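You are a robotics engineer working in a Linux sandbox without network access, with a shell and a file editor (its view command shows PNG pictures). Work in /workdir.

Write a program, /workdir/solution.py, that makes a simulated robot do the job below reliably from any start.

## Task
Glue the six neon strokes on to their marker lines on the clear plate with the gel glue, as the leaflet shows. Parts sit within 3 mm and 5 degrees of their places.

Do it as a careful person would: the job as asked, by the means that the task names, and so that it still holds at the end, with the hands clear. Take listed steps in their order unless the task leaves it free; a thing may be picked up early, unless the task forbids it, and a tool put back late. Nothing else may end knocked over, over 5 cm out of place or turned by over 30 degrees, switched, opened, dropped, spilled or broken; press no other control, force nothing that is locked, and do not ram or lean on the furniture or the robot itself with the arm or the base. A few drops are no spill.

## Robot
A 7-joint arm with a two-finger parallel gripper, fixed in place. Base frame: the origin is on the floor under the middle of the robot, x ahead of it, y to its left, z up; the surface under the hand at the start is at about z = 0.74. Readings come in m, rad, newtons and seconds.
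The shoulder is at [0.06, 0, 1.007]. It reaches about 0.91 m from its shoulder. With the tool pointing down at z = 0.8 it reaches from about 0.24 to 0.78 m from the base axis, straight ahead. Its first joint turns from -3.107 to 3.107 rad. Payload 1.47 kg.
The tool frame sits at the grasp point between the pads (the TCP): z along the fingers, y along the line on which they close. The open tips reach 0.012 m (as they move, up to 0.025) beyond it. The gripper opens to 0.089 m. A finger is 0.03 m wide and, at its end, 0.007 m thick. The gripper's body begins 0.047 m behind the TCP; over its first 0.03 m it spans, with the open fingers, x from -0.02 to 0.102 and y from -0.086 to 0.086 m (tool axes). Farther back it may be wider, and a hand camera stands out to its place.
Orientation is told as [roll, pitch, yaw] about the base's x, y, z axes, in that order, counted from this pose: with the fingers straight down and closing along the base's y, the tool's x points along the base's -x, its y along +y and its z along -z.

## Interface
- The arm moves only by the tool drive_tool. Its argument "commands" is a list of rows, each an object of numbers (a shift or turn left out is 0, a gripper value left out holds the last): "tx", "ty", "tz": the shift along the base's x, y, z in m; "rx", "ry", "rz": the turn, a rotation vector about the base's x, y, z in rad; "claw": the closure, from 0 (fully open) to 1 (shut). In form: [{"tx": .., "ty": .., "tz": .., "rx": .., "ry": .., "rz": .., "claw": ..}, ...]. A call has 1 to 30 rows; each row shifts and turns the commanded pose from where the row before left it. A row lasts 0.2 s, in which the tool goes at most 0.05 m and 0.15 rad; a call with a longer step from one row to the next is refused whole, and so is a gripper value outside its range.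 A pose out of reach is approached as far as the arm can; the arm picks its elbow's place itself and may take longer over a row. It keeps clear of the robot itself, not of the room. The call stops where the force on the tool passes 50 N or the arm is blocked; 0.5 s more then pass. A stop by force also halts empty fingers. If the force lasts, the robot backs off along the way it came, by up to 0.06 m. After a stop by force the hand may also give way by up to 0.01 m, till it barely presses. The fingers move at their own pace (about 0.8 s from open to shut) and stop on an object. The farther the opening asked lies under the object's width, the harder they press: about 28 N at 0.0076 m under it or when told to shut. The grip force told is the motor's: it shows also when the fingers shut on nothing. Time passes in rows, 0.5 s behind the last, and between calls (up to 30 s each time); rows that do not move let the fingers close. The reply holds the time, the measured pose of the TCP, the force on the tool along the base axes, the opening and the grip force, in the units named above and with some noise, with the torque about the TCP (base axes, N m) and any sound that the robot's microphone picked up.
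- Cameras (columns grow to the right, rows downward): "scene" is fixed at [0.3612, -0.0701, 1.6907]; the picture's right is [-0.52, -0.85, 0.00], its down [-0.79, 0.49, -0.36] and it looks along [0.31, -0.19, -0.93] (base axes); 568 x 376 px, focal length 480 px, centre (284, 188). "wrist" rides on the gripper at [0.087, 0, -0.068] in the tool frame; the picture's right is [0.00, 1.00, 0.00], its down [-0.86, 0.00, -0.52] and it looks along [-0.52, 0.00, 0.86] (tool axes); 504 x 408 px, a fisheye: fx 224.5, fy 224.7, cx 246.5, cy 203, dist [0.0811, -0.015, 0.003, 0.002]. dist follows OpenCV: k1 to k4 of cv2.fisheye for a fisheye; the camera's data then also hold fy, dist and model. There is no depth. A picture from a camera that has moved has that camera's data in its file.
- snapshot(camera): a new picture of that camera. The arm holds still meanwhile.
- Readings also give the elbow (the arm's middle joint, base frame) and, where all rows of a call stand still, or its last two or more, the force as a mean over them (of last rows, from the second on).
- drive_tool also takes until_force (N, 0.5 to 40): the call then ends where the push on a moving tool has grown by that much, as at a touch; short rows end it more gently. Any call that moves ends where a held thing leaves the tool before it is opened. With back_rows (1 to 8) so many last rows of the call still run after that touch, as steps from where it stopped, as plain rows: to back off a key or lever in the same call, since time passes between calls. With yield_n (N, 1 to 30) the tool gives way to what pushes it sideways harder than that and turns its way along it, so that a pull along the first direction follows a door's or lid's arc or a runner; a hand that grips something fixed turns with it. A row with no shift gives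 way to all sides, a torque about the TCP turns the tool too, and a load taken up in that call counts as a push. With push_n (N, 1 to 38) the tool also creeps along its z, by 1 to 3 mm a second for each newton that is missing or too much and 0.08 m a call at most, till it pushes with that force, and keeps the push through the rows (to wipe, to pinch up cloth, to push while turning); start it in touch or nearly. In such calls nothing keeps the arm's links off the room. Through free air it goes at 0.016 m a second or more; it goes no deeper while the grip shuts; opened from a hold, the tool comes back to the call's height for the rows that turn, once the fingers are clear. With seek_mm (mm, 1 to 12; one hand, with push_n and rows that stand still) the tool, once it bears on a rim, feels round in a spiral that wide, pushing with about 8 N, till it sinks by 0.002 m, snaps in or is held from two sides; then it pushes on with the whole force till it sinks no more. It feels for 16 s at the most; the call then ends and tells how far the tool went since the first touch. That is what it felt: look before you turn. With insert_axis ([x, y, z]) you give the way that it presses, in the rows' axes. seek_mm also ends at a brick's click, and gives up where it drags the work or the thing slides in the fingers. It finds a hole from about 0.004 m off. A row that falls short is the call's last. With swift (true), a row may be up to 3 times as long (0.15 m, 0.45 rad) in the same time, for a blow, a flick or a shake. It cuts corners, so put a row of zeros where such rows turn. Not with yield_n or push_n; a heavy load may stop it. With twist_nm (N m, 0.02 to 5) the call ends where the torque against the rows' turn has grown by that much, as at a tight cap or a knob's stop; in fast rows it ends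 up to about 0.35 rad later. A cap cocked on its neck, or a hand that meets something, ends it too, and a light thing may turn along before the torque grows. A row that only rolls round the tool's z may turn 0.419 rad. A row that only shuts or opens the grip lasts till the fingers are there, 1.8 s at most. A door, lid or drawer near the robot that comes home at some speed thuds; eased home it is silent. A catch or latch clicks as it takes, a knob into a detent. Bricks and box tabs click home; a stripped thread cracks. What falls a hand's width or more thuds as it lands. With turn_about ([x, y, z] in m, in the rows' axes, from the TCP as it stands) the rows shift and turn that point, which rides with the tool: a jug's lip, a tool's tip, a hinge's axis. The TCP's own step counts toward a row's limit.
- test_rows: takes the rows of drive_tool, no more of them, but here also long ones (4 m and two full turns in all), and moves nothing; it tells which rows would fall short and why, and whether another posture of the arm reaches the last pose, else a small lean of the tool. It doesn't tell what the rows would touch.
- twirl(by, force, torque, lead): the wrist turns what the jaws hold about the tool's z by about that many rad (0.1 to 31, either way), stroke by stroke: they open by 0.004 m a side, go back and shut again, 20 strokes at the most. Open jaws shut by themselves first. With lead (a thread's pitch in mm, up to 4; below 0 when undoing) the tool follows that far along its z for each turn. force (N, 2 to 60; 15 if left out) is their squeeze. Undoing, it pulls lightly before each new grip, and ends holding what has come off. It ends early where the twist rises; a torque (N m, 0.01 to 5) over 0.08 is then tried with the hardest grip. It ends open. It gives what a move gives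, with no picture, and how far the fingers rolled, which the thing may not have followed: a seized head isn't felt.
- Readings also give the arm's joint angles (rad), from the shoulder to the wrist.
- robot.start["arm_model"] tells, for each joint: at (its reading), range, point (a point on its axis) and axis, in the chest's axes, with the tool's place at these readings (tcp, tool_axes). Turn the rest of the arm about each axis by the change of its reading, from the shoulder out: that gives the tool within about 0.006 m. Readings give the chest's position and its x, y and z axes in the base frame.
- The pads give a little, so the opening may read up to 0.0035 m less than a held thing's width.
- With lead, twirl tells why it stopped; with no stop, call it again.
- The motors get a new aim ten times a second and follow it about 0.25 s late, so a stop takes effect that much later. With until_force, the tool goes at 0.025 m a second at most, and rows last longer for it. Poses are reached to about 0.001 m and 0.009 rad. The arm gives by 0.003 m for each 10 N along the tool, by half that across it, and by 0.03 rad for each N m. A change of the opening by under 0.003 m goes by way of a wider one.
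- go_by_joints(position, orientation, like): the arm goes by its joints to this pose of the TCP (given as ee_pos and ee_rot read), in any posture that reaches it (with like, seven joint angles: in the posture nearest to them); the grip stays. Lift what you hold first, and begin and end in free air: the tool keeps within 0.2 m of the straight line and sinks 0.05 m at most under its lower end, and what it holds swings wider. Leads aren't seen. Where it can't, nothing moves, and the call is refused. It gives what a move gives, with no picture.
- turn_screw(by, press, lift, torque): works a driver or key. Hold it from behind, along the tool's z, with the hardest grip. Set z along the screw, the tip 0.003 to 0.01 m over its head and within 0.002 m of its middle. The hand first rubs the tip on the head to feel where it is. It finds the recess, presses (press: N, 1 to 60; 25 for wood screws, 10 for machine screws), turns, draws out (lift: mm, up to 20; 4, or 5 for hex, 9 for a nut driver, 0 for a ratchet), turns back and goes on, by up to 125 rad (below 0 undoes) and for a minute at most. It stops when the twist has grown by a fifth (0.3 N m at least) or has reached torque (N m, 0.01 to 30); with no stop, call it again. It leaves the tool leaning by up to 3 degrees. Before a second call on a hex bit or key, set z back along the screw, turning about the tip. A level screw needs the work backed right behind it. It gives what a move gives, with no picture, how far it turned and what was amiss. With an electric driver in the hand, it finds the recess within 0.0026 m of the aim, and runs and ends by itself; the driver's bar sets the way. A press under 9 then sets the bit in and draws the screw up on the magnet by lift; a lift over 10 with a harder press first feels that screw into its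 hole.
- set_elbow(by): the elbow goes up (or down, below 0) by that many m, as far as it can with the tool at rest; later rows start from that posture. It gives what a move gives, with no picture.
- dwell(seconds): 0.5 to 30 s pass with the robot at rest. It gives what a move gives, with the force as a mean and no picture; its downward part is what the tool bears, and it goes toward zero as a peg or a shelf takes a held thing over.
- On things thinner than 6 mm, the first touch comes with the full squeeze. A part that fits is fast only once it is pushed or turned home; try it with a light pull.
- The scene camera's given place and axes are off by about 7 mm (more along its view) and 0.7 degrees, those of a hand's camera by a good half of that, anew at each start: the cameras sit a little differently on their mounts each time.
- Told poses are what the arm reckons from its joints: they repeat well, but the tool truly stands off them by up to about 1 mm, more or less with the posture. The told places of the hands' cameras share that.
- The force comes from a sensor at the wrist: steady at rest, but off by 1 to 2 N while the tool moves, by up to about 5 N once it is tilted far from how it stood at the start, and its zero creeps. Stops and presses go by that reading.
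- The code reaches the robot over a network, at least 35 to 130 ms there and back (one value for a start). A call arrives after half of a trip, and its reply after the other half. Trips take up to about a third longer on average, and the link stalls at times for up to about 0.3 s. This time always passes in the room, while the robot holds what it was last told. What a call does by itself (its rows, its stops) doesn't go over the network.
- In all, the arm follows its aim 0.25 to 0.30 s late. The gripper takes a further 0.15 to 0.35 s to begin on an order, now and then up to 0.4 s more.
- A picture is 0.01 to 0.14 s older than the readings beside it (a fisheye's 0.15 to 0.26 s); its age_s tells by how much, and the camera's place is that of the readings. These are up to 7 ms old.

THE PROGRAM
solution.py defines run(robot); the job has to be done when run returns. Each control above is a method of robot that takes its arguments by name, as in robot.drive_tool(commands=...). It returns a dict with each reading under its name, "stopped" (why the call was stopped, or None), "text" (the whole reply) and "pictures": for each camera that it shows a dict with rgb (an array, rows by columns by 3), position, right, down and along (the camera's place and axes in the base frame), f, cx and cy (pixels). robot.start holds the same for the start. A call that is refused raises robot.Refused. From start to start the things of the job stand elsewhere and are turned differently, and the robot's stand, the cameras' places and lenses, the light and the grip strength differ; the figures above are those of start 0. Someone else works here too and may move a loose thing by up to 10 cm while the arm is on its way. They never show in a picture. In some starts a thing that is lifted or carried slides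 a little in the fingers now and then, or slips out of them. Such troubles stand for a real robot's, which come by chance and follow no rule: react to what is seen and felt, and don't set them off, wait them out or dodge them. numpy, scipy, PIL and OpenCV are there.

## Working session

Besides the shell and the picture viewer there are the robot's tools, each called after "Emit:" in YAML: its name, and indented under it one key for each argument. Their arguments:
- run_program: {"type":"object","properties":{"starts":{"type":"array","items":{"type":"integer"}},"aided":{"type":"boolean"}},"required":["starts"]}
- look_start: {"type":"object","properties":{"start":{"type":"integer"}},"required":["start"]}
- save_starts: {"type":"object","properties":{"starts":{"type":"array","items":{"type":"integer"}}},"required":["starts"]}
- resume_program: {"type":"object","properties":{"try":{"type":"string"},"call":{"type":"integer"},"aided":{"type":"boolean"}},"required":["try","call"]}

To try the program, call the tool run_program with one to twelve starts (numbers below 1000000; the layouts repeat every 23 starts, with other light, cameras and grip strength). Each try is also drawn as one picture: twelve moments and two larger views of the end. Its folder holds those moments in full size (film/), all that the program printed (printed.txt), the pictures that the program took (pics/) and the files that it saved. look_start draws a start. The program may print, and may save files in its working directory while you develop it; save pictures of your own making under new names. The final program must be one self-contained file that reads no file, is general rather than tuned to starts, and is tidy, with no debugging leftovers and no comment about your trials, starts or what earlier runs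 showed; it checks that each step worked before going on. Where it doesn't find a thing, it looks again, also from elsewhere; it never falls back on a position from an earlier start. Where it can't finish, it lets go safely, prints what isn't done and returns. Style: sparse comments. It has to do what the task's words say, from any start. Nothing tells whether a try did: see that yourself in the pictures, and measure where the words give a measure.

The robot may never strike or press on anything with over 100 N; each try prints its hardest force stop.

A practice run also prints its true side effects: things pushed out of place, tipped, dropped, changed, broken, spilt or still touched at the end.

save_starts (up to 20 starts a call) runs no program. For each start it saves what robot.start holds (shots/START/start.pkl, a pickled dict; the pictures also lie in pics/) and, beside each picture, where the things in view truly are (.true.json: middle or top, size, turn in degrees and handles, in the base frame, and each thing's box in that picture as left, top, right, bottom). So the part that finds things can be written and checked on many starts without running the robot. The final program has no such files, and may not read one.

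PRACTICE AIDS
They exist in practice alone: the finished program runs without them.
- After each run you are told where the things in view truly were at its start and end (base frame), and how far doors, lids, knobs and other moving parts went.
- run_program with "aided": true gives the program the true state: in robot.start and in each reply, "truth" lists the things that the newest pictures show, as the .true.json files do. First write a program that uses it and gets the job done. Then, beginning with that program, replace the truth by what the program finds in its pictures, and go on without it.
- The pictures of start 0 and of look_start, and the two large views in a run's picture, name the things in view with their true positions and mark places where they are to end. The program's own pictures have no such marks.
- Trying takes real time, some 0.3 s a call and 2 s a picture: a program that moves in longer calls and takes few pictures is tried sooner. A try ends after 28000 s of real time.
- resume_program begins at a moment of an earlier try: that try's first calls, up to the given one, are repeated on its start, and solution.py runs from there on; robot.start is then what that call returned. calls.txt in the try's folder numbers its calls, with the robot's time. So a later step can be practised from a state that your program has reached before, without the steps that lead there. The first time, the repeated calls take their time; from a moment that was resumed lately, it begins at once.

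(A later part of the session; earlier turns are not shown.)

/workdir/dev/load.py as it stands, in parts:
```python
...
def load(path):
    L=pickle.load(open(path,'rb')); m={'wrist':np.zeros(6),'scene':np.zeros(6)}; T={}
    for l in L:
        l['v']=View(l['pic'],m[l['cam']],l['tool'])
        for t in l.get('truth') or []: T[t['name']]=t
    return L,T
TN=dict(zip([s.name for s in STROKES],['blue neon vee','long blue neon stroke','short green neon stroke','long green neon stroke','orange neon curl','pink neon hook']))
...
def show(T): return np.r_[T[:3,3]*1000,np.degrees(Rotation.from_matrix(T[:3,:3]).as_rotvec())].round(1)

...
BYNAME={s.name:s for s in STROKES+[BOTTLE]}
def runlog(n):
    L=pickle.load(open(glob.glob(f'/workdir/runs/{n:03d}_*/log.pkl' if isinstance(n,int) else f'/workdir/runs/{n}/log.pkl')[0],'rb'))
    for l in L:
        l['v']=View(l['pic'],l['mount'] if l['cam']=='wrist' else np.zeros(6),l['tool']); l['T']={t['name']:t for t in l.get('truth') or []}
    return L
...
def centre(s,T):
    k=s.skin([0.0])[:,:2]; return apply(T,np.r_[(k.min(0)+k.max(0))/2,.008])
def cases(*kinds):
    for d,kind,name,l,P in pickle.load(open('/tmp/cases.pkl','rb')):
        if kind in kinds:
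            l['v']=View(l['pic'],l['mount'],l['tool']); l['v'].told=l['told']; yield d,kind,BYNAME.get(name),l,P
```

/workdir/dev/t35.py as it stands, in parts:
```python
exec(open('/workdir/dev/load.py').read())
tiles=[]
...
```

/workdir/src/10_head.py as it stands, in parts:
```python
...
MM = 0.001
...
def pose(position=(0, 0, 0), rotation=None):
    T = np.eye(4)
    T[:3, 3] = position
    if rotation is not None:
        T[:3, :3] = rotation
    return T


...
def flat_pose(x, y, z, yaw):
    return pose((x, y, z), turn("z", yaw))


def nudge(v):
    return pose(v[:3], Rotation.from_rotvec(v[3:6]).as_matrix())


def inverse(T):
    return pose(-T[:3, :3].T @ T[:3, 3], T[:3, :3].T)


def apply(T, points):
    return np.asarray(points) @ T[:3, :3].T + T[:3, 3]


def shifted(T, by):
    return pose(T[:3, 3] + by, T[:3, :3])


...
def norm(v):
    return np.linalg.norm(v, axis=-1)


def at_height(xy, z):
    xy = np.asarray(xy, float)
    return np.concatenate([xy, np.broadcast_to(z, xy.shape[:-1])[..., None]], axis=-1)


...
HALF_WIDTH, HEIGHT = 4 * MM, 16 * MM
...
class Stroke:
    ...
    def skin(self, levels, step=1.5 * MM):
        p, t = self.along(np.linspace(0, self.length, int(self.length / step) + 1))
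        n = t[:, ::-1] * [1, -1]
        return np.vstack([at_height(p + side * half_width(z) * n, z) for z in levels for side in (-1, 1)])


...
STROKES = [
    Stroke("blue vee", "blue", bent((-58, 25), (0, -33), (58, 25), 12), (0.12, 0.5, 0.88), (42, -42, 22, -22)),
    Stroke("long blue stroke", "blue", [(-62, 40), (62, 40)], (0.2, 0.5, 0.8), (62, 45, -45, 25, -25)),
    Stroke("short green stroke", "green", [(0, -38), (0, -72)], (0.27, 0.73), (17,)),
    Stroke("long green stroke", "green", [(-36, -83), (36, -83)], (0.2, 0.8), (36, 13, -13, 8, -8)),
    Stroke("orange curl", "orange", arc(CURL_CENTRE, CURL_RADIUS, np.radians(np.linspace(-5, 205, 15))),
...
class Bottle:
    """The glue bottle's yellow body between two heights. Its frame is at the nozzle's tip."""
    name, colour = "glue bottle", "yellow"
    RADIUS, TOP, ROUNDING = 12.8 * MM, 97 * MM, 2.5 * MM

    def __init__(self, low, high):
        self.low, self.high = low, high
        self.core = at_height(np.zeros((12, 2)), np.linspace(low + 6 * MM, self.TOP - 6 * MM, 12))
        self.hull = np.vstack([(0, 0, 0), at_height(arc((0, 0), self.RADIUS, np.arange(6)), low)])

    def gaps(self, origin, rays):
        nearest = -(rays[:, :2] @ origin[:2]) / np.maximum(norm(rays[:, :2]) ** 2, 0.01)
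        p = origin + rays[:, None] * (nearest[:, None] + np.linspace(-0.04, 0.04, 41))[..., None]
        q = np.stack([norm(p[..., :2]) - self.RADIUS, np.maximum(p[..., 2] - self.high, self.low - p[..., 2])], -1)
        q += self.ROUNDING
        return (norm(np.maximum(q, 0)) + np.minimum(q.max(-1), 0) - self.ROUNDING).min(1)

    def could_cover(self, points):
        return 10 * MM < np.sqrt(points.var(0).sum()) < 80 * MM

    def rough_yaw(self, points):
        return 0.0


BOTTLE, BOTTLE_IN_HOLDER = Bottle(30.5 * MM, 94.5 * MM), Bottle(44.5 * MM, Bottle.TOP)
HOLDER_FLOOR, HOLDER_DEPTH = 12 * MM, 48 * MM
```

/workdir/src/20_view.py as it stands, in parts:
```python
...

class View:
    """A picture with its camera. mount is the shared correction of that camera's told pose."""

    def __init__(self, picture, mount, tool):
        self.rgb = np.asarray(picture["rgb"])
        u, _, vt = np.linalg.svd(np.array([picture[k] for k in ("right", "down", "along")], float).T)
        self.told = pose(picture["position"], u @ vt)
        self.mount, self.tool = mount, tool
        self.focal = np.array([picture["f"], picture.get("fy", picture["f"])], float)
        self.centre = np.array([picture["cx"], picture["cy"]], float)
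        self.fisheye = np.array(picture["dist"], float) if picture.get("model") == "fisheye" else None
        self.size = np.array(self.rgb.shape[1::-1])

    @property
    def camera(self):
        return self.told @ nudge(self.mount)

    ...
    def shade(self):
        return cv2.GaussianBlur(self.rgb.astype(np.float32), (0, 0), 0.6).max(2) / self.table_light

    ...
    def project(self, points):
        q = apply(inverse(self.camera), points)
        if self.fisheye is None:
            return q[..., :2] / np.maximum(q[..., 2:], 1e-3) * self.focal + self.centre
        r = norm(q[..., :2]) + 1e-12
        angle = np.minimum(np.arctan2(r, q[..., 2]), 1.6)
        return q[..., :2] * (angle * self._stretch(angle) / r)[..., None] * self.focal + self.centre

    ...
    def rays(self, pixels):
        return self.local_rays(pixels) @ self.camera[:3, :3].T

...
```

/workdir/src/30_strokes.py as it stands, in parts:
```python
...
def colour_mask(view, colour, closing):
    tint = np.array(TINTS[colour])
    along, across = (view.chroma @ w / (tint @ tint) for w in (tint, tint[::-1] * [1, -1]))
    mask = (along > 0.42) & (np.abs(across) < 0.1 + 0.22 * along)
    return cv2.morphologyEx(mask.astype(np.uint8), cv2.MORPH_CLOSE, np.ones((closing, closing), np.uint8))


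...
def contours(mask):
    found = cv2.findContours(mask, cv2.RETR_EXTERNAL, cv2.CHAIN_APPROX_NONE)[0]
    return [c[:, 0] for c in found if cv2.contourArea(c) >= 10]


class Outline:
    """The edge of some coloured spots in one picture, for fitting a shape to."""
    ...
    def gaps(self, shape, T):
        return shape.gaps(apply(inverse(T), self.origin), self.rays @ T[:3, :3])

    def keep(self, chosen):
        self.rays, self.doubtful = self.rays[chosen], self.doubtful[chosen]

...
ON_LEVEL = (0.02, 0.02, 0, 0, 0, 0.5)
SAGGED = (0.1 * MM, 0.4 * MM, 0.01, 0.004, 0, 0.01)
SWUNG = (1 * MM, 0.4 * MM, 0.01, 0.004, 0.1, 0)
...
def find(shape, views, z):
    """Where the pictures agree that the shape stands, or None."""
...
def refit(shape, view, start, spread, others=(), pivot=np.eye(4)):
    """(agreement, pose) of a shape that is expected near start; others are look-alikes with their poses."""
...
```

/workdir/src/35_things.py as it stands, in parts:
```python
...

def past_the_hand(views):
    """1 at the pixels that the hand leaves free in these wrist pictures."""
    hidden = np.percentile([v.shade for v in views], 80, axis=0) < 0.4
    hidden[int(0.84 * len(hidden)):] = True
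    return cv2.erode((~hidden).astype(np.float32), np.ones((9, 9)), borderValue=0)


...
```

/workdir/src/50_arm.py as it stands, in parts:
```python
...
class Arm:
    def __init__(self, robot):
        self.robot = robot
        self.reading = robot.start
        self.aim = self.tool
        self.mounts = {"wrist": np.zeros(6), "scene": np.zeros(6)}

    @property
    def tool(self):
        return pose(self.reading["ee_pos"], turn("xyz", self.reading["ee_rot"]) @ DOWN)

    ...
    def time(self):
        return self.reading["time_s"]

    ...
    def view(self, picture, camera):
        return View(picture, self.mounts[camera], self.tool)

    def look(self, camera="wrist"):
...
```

View /tmp/a.png

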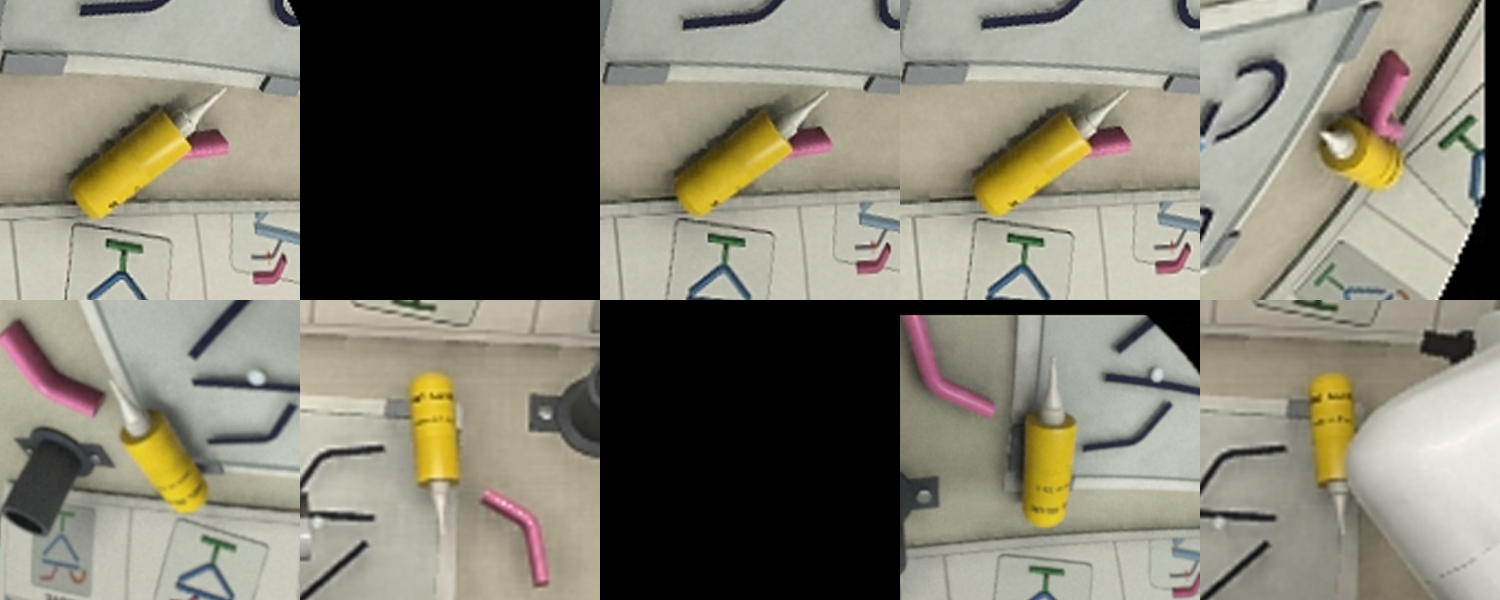

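```bash
cd /workdir; python3 - <<'E'
p='/workdir/src/20_view.py'; t=open(p).read()
t=t.replace('''class View:
    """A picture with its camera. mount is the shared correction of that camera's told pose."""

    def __init__(self, picture, mount, tool):
        self.rgb = np.asarray(picture["rgb"])
        u, _, vt = np.linalg.svd(np.array([picture[k] for k in ("right", "down", "along")], float).T)
        self.told = pose(picture["position"], u @ vt)
        self.mount, self.tool = mount, tool
''','''def told_place(picture):
    u, _, vt = np.linalg.svd(np.array([picture[k] for k in ("right", "down", "along")], float).T)
    return pose(picture["position"], u @ vt)


class View:
    """A picture with its camera. mount is the shared correction of that camera's told pose."""

    def __init__(self, picture, told, mount):
        self.rgb = np.asarray(picture["rgb"])
        self.told, self.mount = told, mount
''')
open(p,'w').write(t)
p='/workdir/src/50_arm.py'; t=open(p).read()
t=t.replace('''        self.mounts = {"wrist": np.zeros(6), "scene": np.zeros(6)}
''','''        self.mounts = {"wrist": np.zeros(6), "scene": np.zeros(6)}
        self.on_hand = inverse(self.tool) @ told_place(robot.start["pictures"]["wrist"])
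''')
t=t.replace('''        return View(picture, self.mounts[camera], self.tool)
''','''        told = self.tool @ self.on_hand if camera == "wrist" else told_place(picture)
        return View(picture, told, self.mounts[camera])
''')
open(p,'w').write(t)
p='/workdir/src/35_things.py'; t=open(p).read()
t=t.replace('''def past_the_hand(views):''','''def find_holder(views, z):
    """The holder's floor, where the sight lines to the bottle in it cross; None if that is not seen."""
    T = find(BOTTLE_IN_HOLDER, views, z)
    if T is None:
        return None
    rows, offsets = [np.eye(2) / 20], [np.zeros(2)]
    for view in views:
        score, seen = refit(BOTTLE_IN_HOLDER, view, T, UPRIGHT)
        sight = seen[:2, 3] - view.camera[:2, 3]
        if score > 0.7:
            rows.append(np.array([sight[::-1] * [1, -1], sight / 6]) / (sight @ sight))
            offsets.append(rows[-1] @ (seen - T)[:2, 3])
    return pose(T[:3, 3] + at_height(np.linalg.lstsq(np.vstack(rows), np.concatenate(offsets), rcond=None)[0], 0))


def past_the_hand(views):''')
open(p,'w').write(t)
p='/workdir/src/30_strokes.py'; t=open(p).read()
t=t.replace("SAGGED =","UPRIGHT = (0.01, 0.01, 0, 0, 0, 0)\nSAGGED =")
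open(p,'w').write(t)
p='/workdir/dev/load.py'; t=open(p).read()
t+='''
_View=View
def mkview(pic,mount,tool,told=None):
    v=_View(pic,told_place(pic) if told is None else told,mount); v.tool=tool; return v
'''
t=t.replace("l['v']=View(l['pic'],l['mount'] if l['cam']=='wrist' else np.zeros(6),l['tool'])","l['v']=mkview(l['pic'],l['mount'] if l['cam']=='wrist' else np.zeros(6),l['tool'],l.get('told'))")
t=t.replace("=View(","=mkview(").replace("_View=mkview","_View=View")
open(p,'w').write(t)
E
cat > dev/t36.py <<'E'
exec(open('/workdir/dev/load.py').read())
import collections
G=collections.defaultdict(list)
for d,kind,s,l,P in cases('survey'): G[d].append((l,P))
for d in G:
    t=[l['T']['gel glue bottle'] for l,P in G[d] if 'gel glue bottle' in l['T']][0]; P=G[d][0][1]
    print(d,(find_holder([l['v'] for l,P in G[d]],P[2,3]+5*MM)[:2,3]-t['centre'][:2])*1000,end=' | ')
print()
R=collections.defaultdict(list); pv=pose((0,0,.075))
for d,kind,s,l,P in cases('hold'):
    v=l['v']; t=l['T'].get('gel glue bottle'); S=v.tool@l['in_hand']
    if t['tilt']>1: continue
    S=shifted(S,(t['centre']-apply(S,(0,0,.0485)))); S=shifted(S,-v.tool[:3,1]*(v.tool[:3,1]@(S[:3,3]-(v.tool@l['in_hand'])[:3,3])))
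    row=[]
    for sp in (SAGGED,SWUNG):
        sc,T=refit(BOTTLE,v,S,sp,[],pv); e=inverse(S@pv)@T@pv; row+=[e[2,3]*1000,show(e)[4],sc]
    R[d].append(row)
for d in R: a=np.array(R[d]); print(d,len(a),a.mean(0),a.std(0),a.min(0)[[2,5]])
E
python3 dev/t36.py | sed 's/  */ /g'
```

```text
021_start10 [ 0.43 -0.35] | 021_start11 [0.95 0.4 ] | 021_start2 [0.13 0.86] | 021_start4 [0.05 0.48] | 021_start5 [-0.11 0.06] | 021_start6 [0.14 0.64] | 021_start7 [0.39 0.25] | 021_start8 [0.29 0.01] | 022_start11 [0.49 0.4 ] | 022_start12 [ 0.44 -0.05] | 022_start13 [ 1.09 -0.83] | 022_start15 [ 0.12 -0.24] | 022_start4 [0.25 0.7 ] | 022_start8 [0.37 0.17] | 
021_start10 21 [ 0.23 0. 0.93 0.4 -1.96 0.95] [0.36 0. 0.03 0.37 1.03 0.01] [0.86 0.92]
021_start2 18 [-0.75 0. 0.91 -0.37 -1.64 0.94] [0.56 0. 0.02 0.56 0.75 0.01] [0.85 0.92]
021_start4 5 [ 0.06 0. 0.95 -0.05 -4.12 0.93] [0.48 0. 0.01 0.55 1.24 0.01] [0.94 0.92]
021_start5 18 [ 0.17 0. 0.9 -0.35 -5.26 0.92] [0.27 0. 0.05 0.26 0.48 0.01] [0.81 0.89]
021_start6 18 [-0.56 0. 0.9 -0.33 -1.95 0.93] [0.24 0. 0.02 0.28 0.85 0.01] [0.84 0.91]
021_start7 18 [-0.1 0. 0.94 -0. -2.98 0.94] [0.3 0. 0.02 0.32 1.14 0.01] [0.89 0.92]
021_start8 7 [ 0.48 0. 0.93 0.16 -5.04 0.93] [0.4 0. 0.03 0.3 0.76 0. ] [0.88 0.92]
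022_start11 3 [ 0.1 0. 0.96 0.4 -2.17 0.96] [0.25 0. 0.01 0.47 1.44 0.01] [0.94 0.94]
022_start12 18 [ 2.31 0. 0.94 2.46 -3.69 0.98] [0.37 0. 0.03 0.42 1.12 0.01] [0.88 0.96]
022_start13 21 [ 1.64 0. 0.96 1.54 -2.55 0.95] [0.3 0. 0.01 0.41 1.25 0.01] [0.93 0.94]
022_start15 21 [ 0.82 0. 0.94 0.8 -4.4 0.94] [0.51 0. 0.01 0.53 1.38 0.02] [0.9 0.9]
022_start4 3 [ 0.09 0. 0.93 -0.39 -5. 0.93] [0.24 0. 0.02 0.28 0.29 0.01] [0.9 0.92]
022_start8 21 [ 0.44 0. 0.92 0.09 -4.64 0.92] [0.45 0. 0.05 0.57 1.47 0.02] [0.81 0.85]
```

```bash
cd /workdir; cat > dev/t37.py <<'E'
exec(open('/workdir/dev/load.py').read())
O=[]
for d,kind,s,l,P in list(cases('hold'))[::3]:
    v=l['v']; t=l['T'].get('gel glue bottle'); S=v.tool@l['in_hand']
    if t['tilt']>0: continue
    S=shifted(S,(t['centre']-apply(S,(0,0,.0485)))); sc,S=refit(BOTTLE,v,S,(0,.0005,0,.004,0,0),[],pose((0,0,.075)))
    mask=colour_mask(v,'yellow',7); c=cKDTree(v.project(apply(S,BOTTLE.core))); o=Outline(v,mask,[k for k in contours(mask) if c.query(k)[0].min()<40])
    o.keep(~o.doubtful); o.keep(np.abs(o.gaps(BOTTLE,S))<.005)
    org=apply(inverse(S),o.origin); r=o.rays@S[:3,:3]
    nearest=-(r[:,:2]@org[:2])/norm(r[:,:2])**2; p=org+r[:,None]*(nearest[:,None]+np.linspace(-.04,.04,81))[...,None]; O.append(np.stack([norm(p[...,:2]),p[...,2]],-1))
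O=np.concatenate(O)*1000
def g(x):
    R,low,high,r0,r1=x; r=np.where(O[...,1]<60,r0,r1)
    q=np.stack([O[...,0]-R,np.maximum(O[...,1]-high,low-O[...,1])],-1)+r[...,None]
    return (norm(np.maximum(q,0))+np.minimum(q.max(-1),0)-r).min(1)
for x0 in ([12.8,30.5,94.5,2.5,2.5],[12.8,32,97,1,5]):
    f=least_squares(g,x0,loss='soft_l1',f_scale=.3); print(f.x,f.cost,np.median(np.abs(f.fun)))
k=O[np.arange(len(O)),np.abs(O[...,0]).argmin(1)]
for z in range(20,100,5):
    m=(k[:,1]>z)&(k[:,1]<z+5)&(k[:,0]>11)
    if m.sum()>5: print(z,m.sum(),np.percentile(k[m,0],[25,50,75]))
E
python3 dev/t37.py
```

```text
[  12.69   27.84   94.52    6.98 -101.1 ] 418.4435472573702 0.26810864735668893
[ 12.66  31.75  94.52 -96.78  -3.87] 392.0340389996493 0.2692415241473043
25 143 [11.31 11.57 11.84]
30 336 [12.14 12.36 12.55]
35 381 [12.47 12.59 12.71]
40 404 [12.51 12.62 12.72]
45 419 [12.6  12.72 12.83]
50 478 [12.68 12.79 12.92]
55 114 [12.78 13.02 13.42]
95 50 [11.18 11.35 11.52]
```

```bash
cd /workdir; python3 - <<'E'
p='/workdir/src/10_head.py'; t=open(p).read()
t=t.replace('''    RADIUS, TOP, ROUNDING = 12.8 * MM, 97 * MM, 2.5 * MM
''','''    RADIUS, TOP, ROUNDING = 12.7 * MM, 97 * MM, 4 * MM
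''')
t=t.replace('''        q = np.stack([norm(p[..., :2]) - self.RADIUS, np.maximum(p[..., 2] - self.high, self.low - p[..., 2])], -1)
        q += self.ROUNDING
        return (norm(np.maximum(q, 0)) + np.minimum(q.max(-1), 0) - self.ROUNDING).min(1)
''','''        q = np.stack([norm(p[..., :2]) - self.RADIUS, p[..., 2] - self.high], axis=-1) + self.ROUNDING
        rounded = norm(np.maximum(q, 0)) + np.minimum(q.max(-1), 0) - self.ROUNDING
        return np.maximum(rounded, self.low - p[..., 2]).min(1)
''')
t=t.replace("Bottle(30.5 * MM, 94.5 * MM), Bottle(44.5 * MM, Bottle.TOP)","Bottle(31.8 * MM, 95 * MM), Bottle(46 * MM, Bottle.TOP)").replace("np.linspace(-0.04, 0.04, 41)","np.linspace(-0.04, 0.04, 81)")
open(p,'w').write(t)
E
python3 dev/t36.py | sed 's/  */ /g'
```

```text
021_start10 [ 0.49 -0.36] | 021_start11 [1.02 0.36] | 021_start2 [0.2 0.8] | 021_start4 [-0.04 0.66] | 021_start5 [-0.06 0.06] | 021_start6 [0.18 0.61] | 021_start7 [0.44 0.23] | 021_start8 [0.32 0.02] | 022_start11 [0.54 0.39] | 022_start12 [ 0.46 -0.06] | 022_start13 [ 1.17 -0.92] | 022_start15 [ 0.17 -0.29] | 022_start4 [0.28 0.67] | 022_start8 [0.41 0.14] | 
021_start10 21 [ 0.04 0. 0.93 0.22 -2.05 0.94] [0.37 0. 0.01 0.42 0.97 0.01] [0.89 0.92]
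021_start2 18 [-0.91 0. 0.92 -0.72 -2.66 0.93] [0.53 0. 0.01 0.54 0.64 0.01] [0.88 0.89]
021_start4 5 [-0.11 0. 0.94 -0.11 -4.08 0.93] [0.51 0. 0. 0.54 1.12 0.01] [0.94 0.93]
021_start5 18 [-0.06 0. 0.88 -0.29 -4.87 0.9 ] [0.28 0. 0.05 0.24 0.94 0.03] [0.81 0.83]
021_start6 18 [-0.7 0. 0.92 -0.62 -2.77 0.92] [0.24 0. 0.02 0.29 0.82 0.01] [0.88 0.91]
021_start7 18 [-0.3 0. 0.94 -0.22 -3.02 0.93] [0.29 0. 0.01 0.33 1.2 0.01] [0.91 0.92]
021_start8 7 [ 0.3 0. 0.92 0.13 -4.71 0.92] [0.33 0. 0.03 0.24 0.89 0.01] [0.86 0.89]
022_start11 3 [-0.1 0. 0.95 0.13 -2.3 0.95] [0.24 0. 0.01 0.34 1.06 0.01] [0.94 0.94]
022_start12 18 [ 2.01 0. 0.95 2.03 -3.74 0.96] [0.36 0. 0.02 0.41 1.23 0.02] [0.87 0.92]
022_start13 21 [ 1.37 0. 0.95 1.36 -2.04 0.95] [0.3 0. 0.01 0.39 1.45 0.01] [0.94 0.94]
022_start15 21 [ 0.6 0. 0.94 0.68 -3.95 0.94] [0.5 0. 0.01 0.53 1.56 0.01] [0.92 0.9 ]
022_start4 3 [-0.11 0. 0.88 -0.37 -4.47 0.92] [0.31 0. 0.05 0.23 0.86 0.01] [0.84 0.92]
022_start8 21 [ 0.27 0. 0.91 0.1 -4.06 0.92] [0.42 0. 0.05 0.52 1.66 0.03] [0.8 0.84]
```

```bash
cd /workdir; cat >> src/30_strokes.py <<'E'


def mismatch(stroke, view, T, others):
    """The area (pixels) where the picture belies the stroke's pose: its colour outside it, or none inside."""
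    corners = view.project(apply(T, stroke.skin([0.0, HEIGHT], 5 * MM)))
    low, high = (np.clip(c, 0, view.size - 1).astype(int) for c in (corners.min(0) - 25, corners.max(0) + 25))
    pixels = np.stack(np.meshgrid(*(np.arange(a, b + 1, 2) for a, b in zip(low, high))), axis=-1)
    rays, window = view.rays(pixels.reshape(-1, 2)), (pixels[..., 1], pixels[..., 0])

    def gaps(shape, place):
        return shape.gaps(apply(inverse(place), view.camera[:3, 3]), rays @ place[:3, :3]).reshape(pixels.shape[:2])

    gap, coloured = gaps(stroke, T), colour_mask(view, stroke.colour, 9)[window] > 0
    spots = cv2.connectedComponents(coloured.astype(np.uint8))[1]
    extra = np.isin(spots, spots[coloured & (gap < 0)]) & (gap > 2 * MM)
    for other, place in others:
        if other.colour == stroke.colour:
            extra &= gaps(other, place) > 2.5 * MM
    missing = (gap < -1.5 * MM) & ~coloured & (view.shade[window] > 0.45)
    return 4 * int(cv2.morphologyEx((extra | missing).astype(np.uint8), cv2.MORPH_OPEN, np.ones((2, 2))).sum())


def pinch_of(shape, in_hand):
    """The frame, in the thing's own, in which it can sag and swing between the pads."""
    tool = inverse(in_hand)
    spot = shape.core[norm(shape.core - apply(tool, (0, 0, 0.015))).argmin()]
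    return flat_pose(*spot, np.arctan2(-tool[0, 1], tool[1, 1]))
E
cat > dev/t34.py <<'E'
exec(open('/workdir/dev/load.py').read())
import collections,time
R=collections.defaultdict(list); K={'0':(0,0,0),'3z':(0,.003,0),'6z':(0,.006,0),'+3x':(.003,0,0),'+5x':(.005,0,0),'-5x':(-.005,0,0),'+6':(0,0,.1),'-6':(0,0,-.1),'+17':(0,0,.3),'-17':(0,0,-.3)}
for d,kind,s,l,P in cases('glue'):
    v=l['v']; t=l['T'].get(TN[s.name])
    if not t: continue
    S=v.tool@l['in_hand']
    if t['tilt']<2: S=shifted(S,(t['centre']-centre(s,S))*[1,1,1]); S=shifted(S,-v.tool[:3,1]*(v.tool[:3,1]@(S[:3,3]-(v.tool@l['in_hand'])[:3,3])))
    others=[(BYNAME[n],T) for n,T in l['strokes'].items() if n!=s.name]; pv=pinch_of(s,inverse(v.tool)@S); t0=time.time()
    row=[mismatch(s,v,S@pv@nudge([dx,0,dz,0,ry,0])@inverse(pv),others) for dx,dz,ry in K.values()]
    if t['tilt']>=2: print(d,s.name,t['tilt'],row[0])
    else: R[s.name].append(row); R[s.name+'t']=(time.time()-t0)/len(K)
for s in STROKES:
    a=np.array(R[s.name]); print(s.name,round(R[s.name+'t'],2),*[f'{name}: {a[:,j]}\n' for j,name in enumerate(K)])
E
python3 dev/t34.py | sed 's/  */ /g' | tr '\n' ' ' | sed 's/\]  *\([a-z]\)/]\n\1/g'
```

```text
021_start10 short green stroke 2 0 021_start5 blue vee 5 472 021_start5 pink hook 2 0 022_start13 long green stroke 2 0 022_start15 short green stroke 2 0 022_start15 long green stroke 2 0 blue vee 0.03 0: [0 0 0 0 0 0 0 0 0 0 0]  3z: [ 0 788 40 48 200 0 144 0 192 48 16]  6z: [ 828 1512 628 680 932 692 744 384 884 696 700]  +3x: [ 560 1096 0 56 56 336 0 0 48 0 352]  +5x: [1512 2584 144 196 360 1248 224 724 280 184 1364]  -5x: [2308 1056 436 440 296 2744 588 3248 364 560 2572]  +6: [ 528 1076 500 536 332 492 712 68 500 592 552]  -6: [ 24 44 104 88 276 88 216 852 224 120 48]  +17: [4160 5024 1548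 1660 1500 4168 2144 3508 1812 1832 3868]  -17: [1360 704 1396 1384 1636 1552 1728 2496 1756 1508 1376]
long blue stroke 0.01 0: [0 0 0 0 0 0 0 0 0 0 0]  3z: [0 0 0 0 0 0 0 0 0 0 0]  6z: [40 56 36 24 24 40 40 24 36 40 40]  +3x: [24 24 68 0 84 24 36 0 44 0 36]  +5x: [112 148 156 108 156 116 136 108 120 72 136]  -5x: [68 40 0 0 32 0 40 40 16 16 64]  +6: [48 48 40 52 56 52 32 72 52 56 80]  -6: [24 36 24 16 36 40 52 16 24 24 24]  +17: [440 448 476 400 436 464 368 428 504 328 356]  -17: [148 148 148 120 128 148 144 156 136 136 156]
short green stroke 0.01 0: [0 0 0 0 0 0 0]  3z: [0 0 0 0 0 0 0]  6z: [ 92 88 108 48 124 72 32]  +3x: [ 0 0 24 0 0 24 0]  +5x: [ 80 56 120 48 84 116 56]  -5x: [60 0 0 52 40 24 52]  +6: [0 0 0 0 0 0 0]  -6: [0 0 0 0 0 0 0]  +17: [16 0 56 32 16 0 0]  -17: [0 0 0 0 0 0 0]
long green stroke 0.01 0: [0 0 0 0 0 0 0 0]  3z: [ 0 16 0 0 24 0 0 0]  6z: [ 40 52 0 40 116 112 60 60]  +3x: [ 0 0 0 0 32 0 0 0]  +5x: [128 76 88 64 100 56 32 48]  -5x: [ 80 52 112 0 0 24 16 0]  +6: [ 0 0 0 0 24 60 32 52]  -6: [ 0 0 0 0 36 40 36 24]  +17: [160 120 0 0 264 248 216 224]  -17: [ 0 0 76 0 152 152 144 136]
orange curl 0.02 0: [ 0 0 0 0 0 0 32 16 0]  3z: [ 56 24 144 128 32 184 32 412 40]  6z: [ 424 388 432 516 332 932 728 1112 548]  +3x: [112 80 180 144 16 0 16 192 48]  +5x: [492 292 536 472 316 308 240 572 428]  -5x: [732 692 496 376 640 648 692 432 772]  +6: [ 0 0 0 0 0 0 24 0 0]  -6: [ 0 0 0 0 0 0 52 16 0]  +17: [232 284 148 104 248 332 284 572 88]  -17: [ 24 48 16 24 16 56 116 24 0]
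pink hook 0.01 0: [40 0 0 0 0 0 0]  3z: [ 16 252 276 0 0 0 16]  6z: [132 636 744 124 388 360 136]  +3x: [ 32 276 272 24 0 0 24]  +5x: [120 816 736 68 144 240 80]  -5x: [ 92 200 32 16 768 524 68]  +6: [ 40 340 324 0 152 84 16]  -6: [ 16 0 0 0 112 0 0]  +17: [ 192 1720 1488 116 1728 1288 176]  -17: [ 48 276 164 36 1108 584 32]  
```

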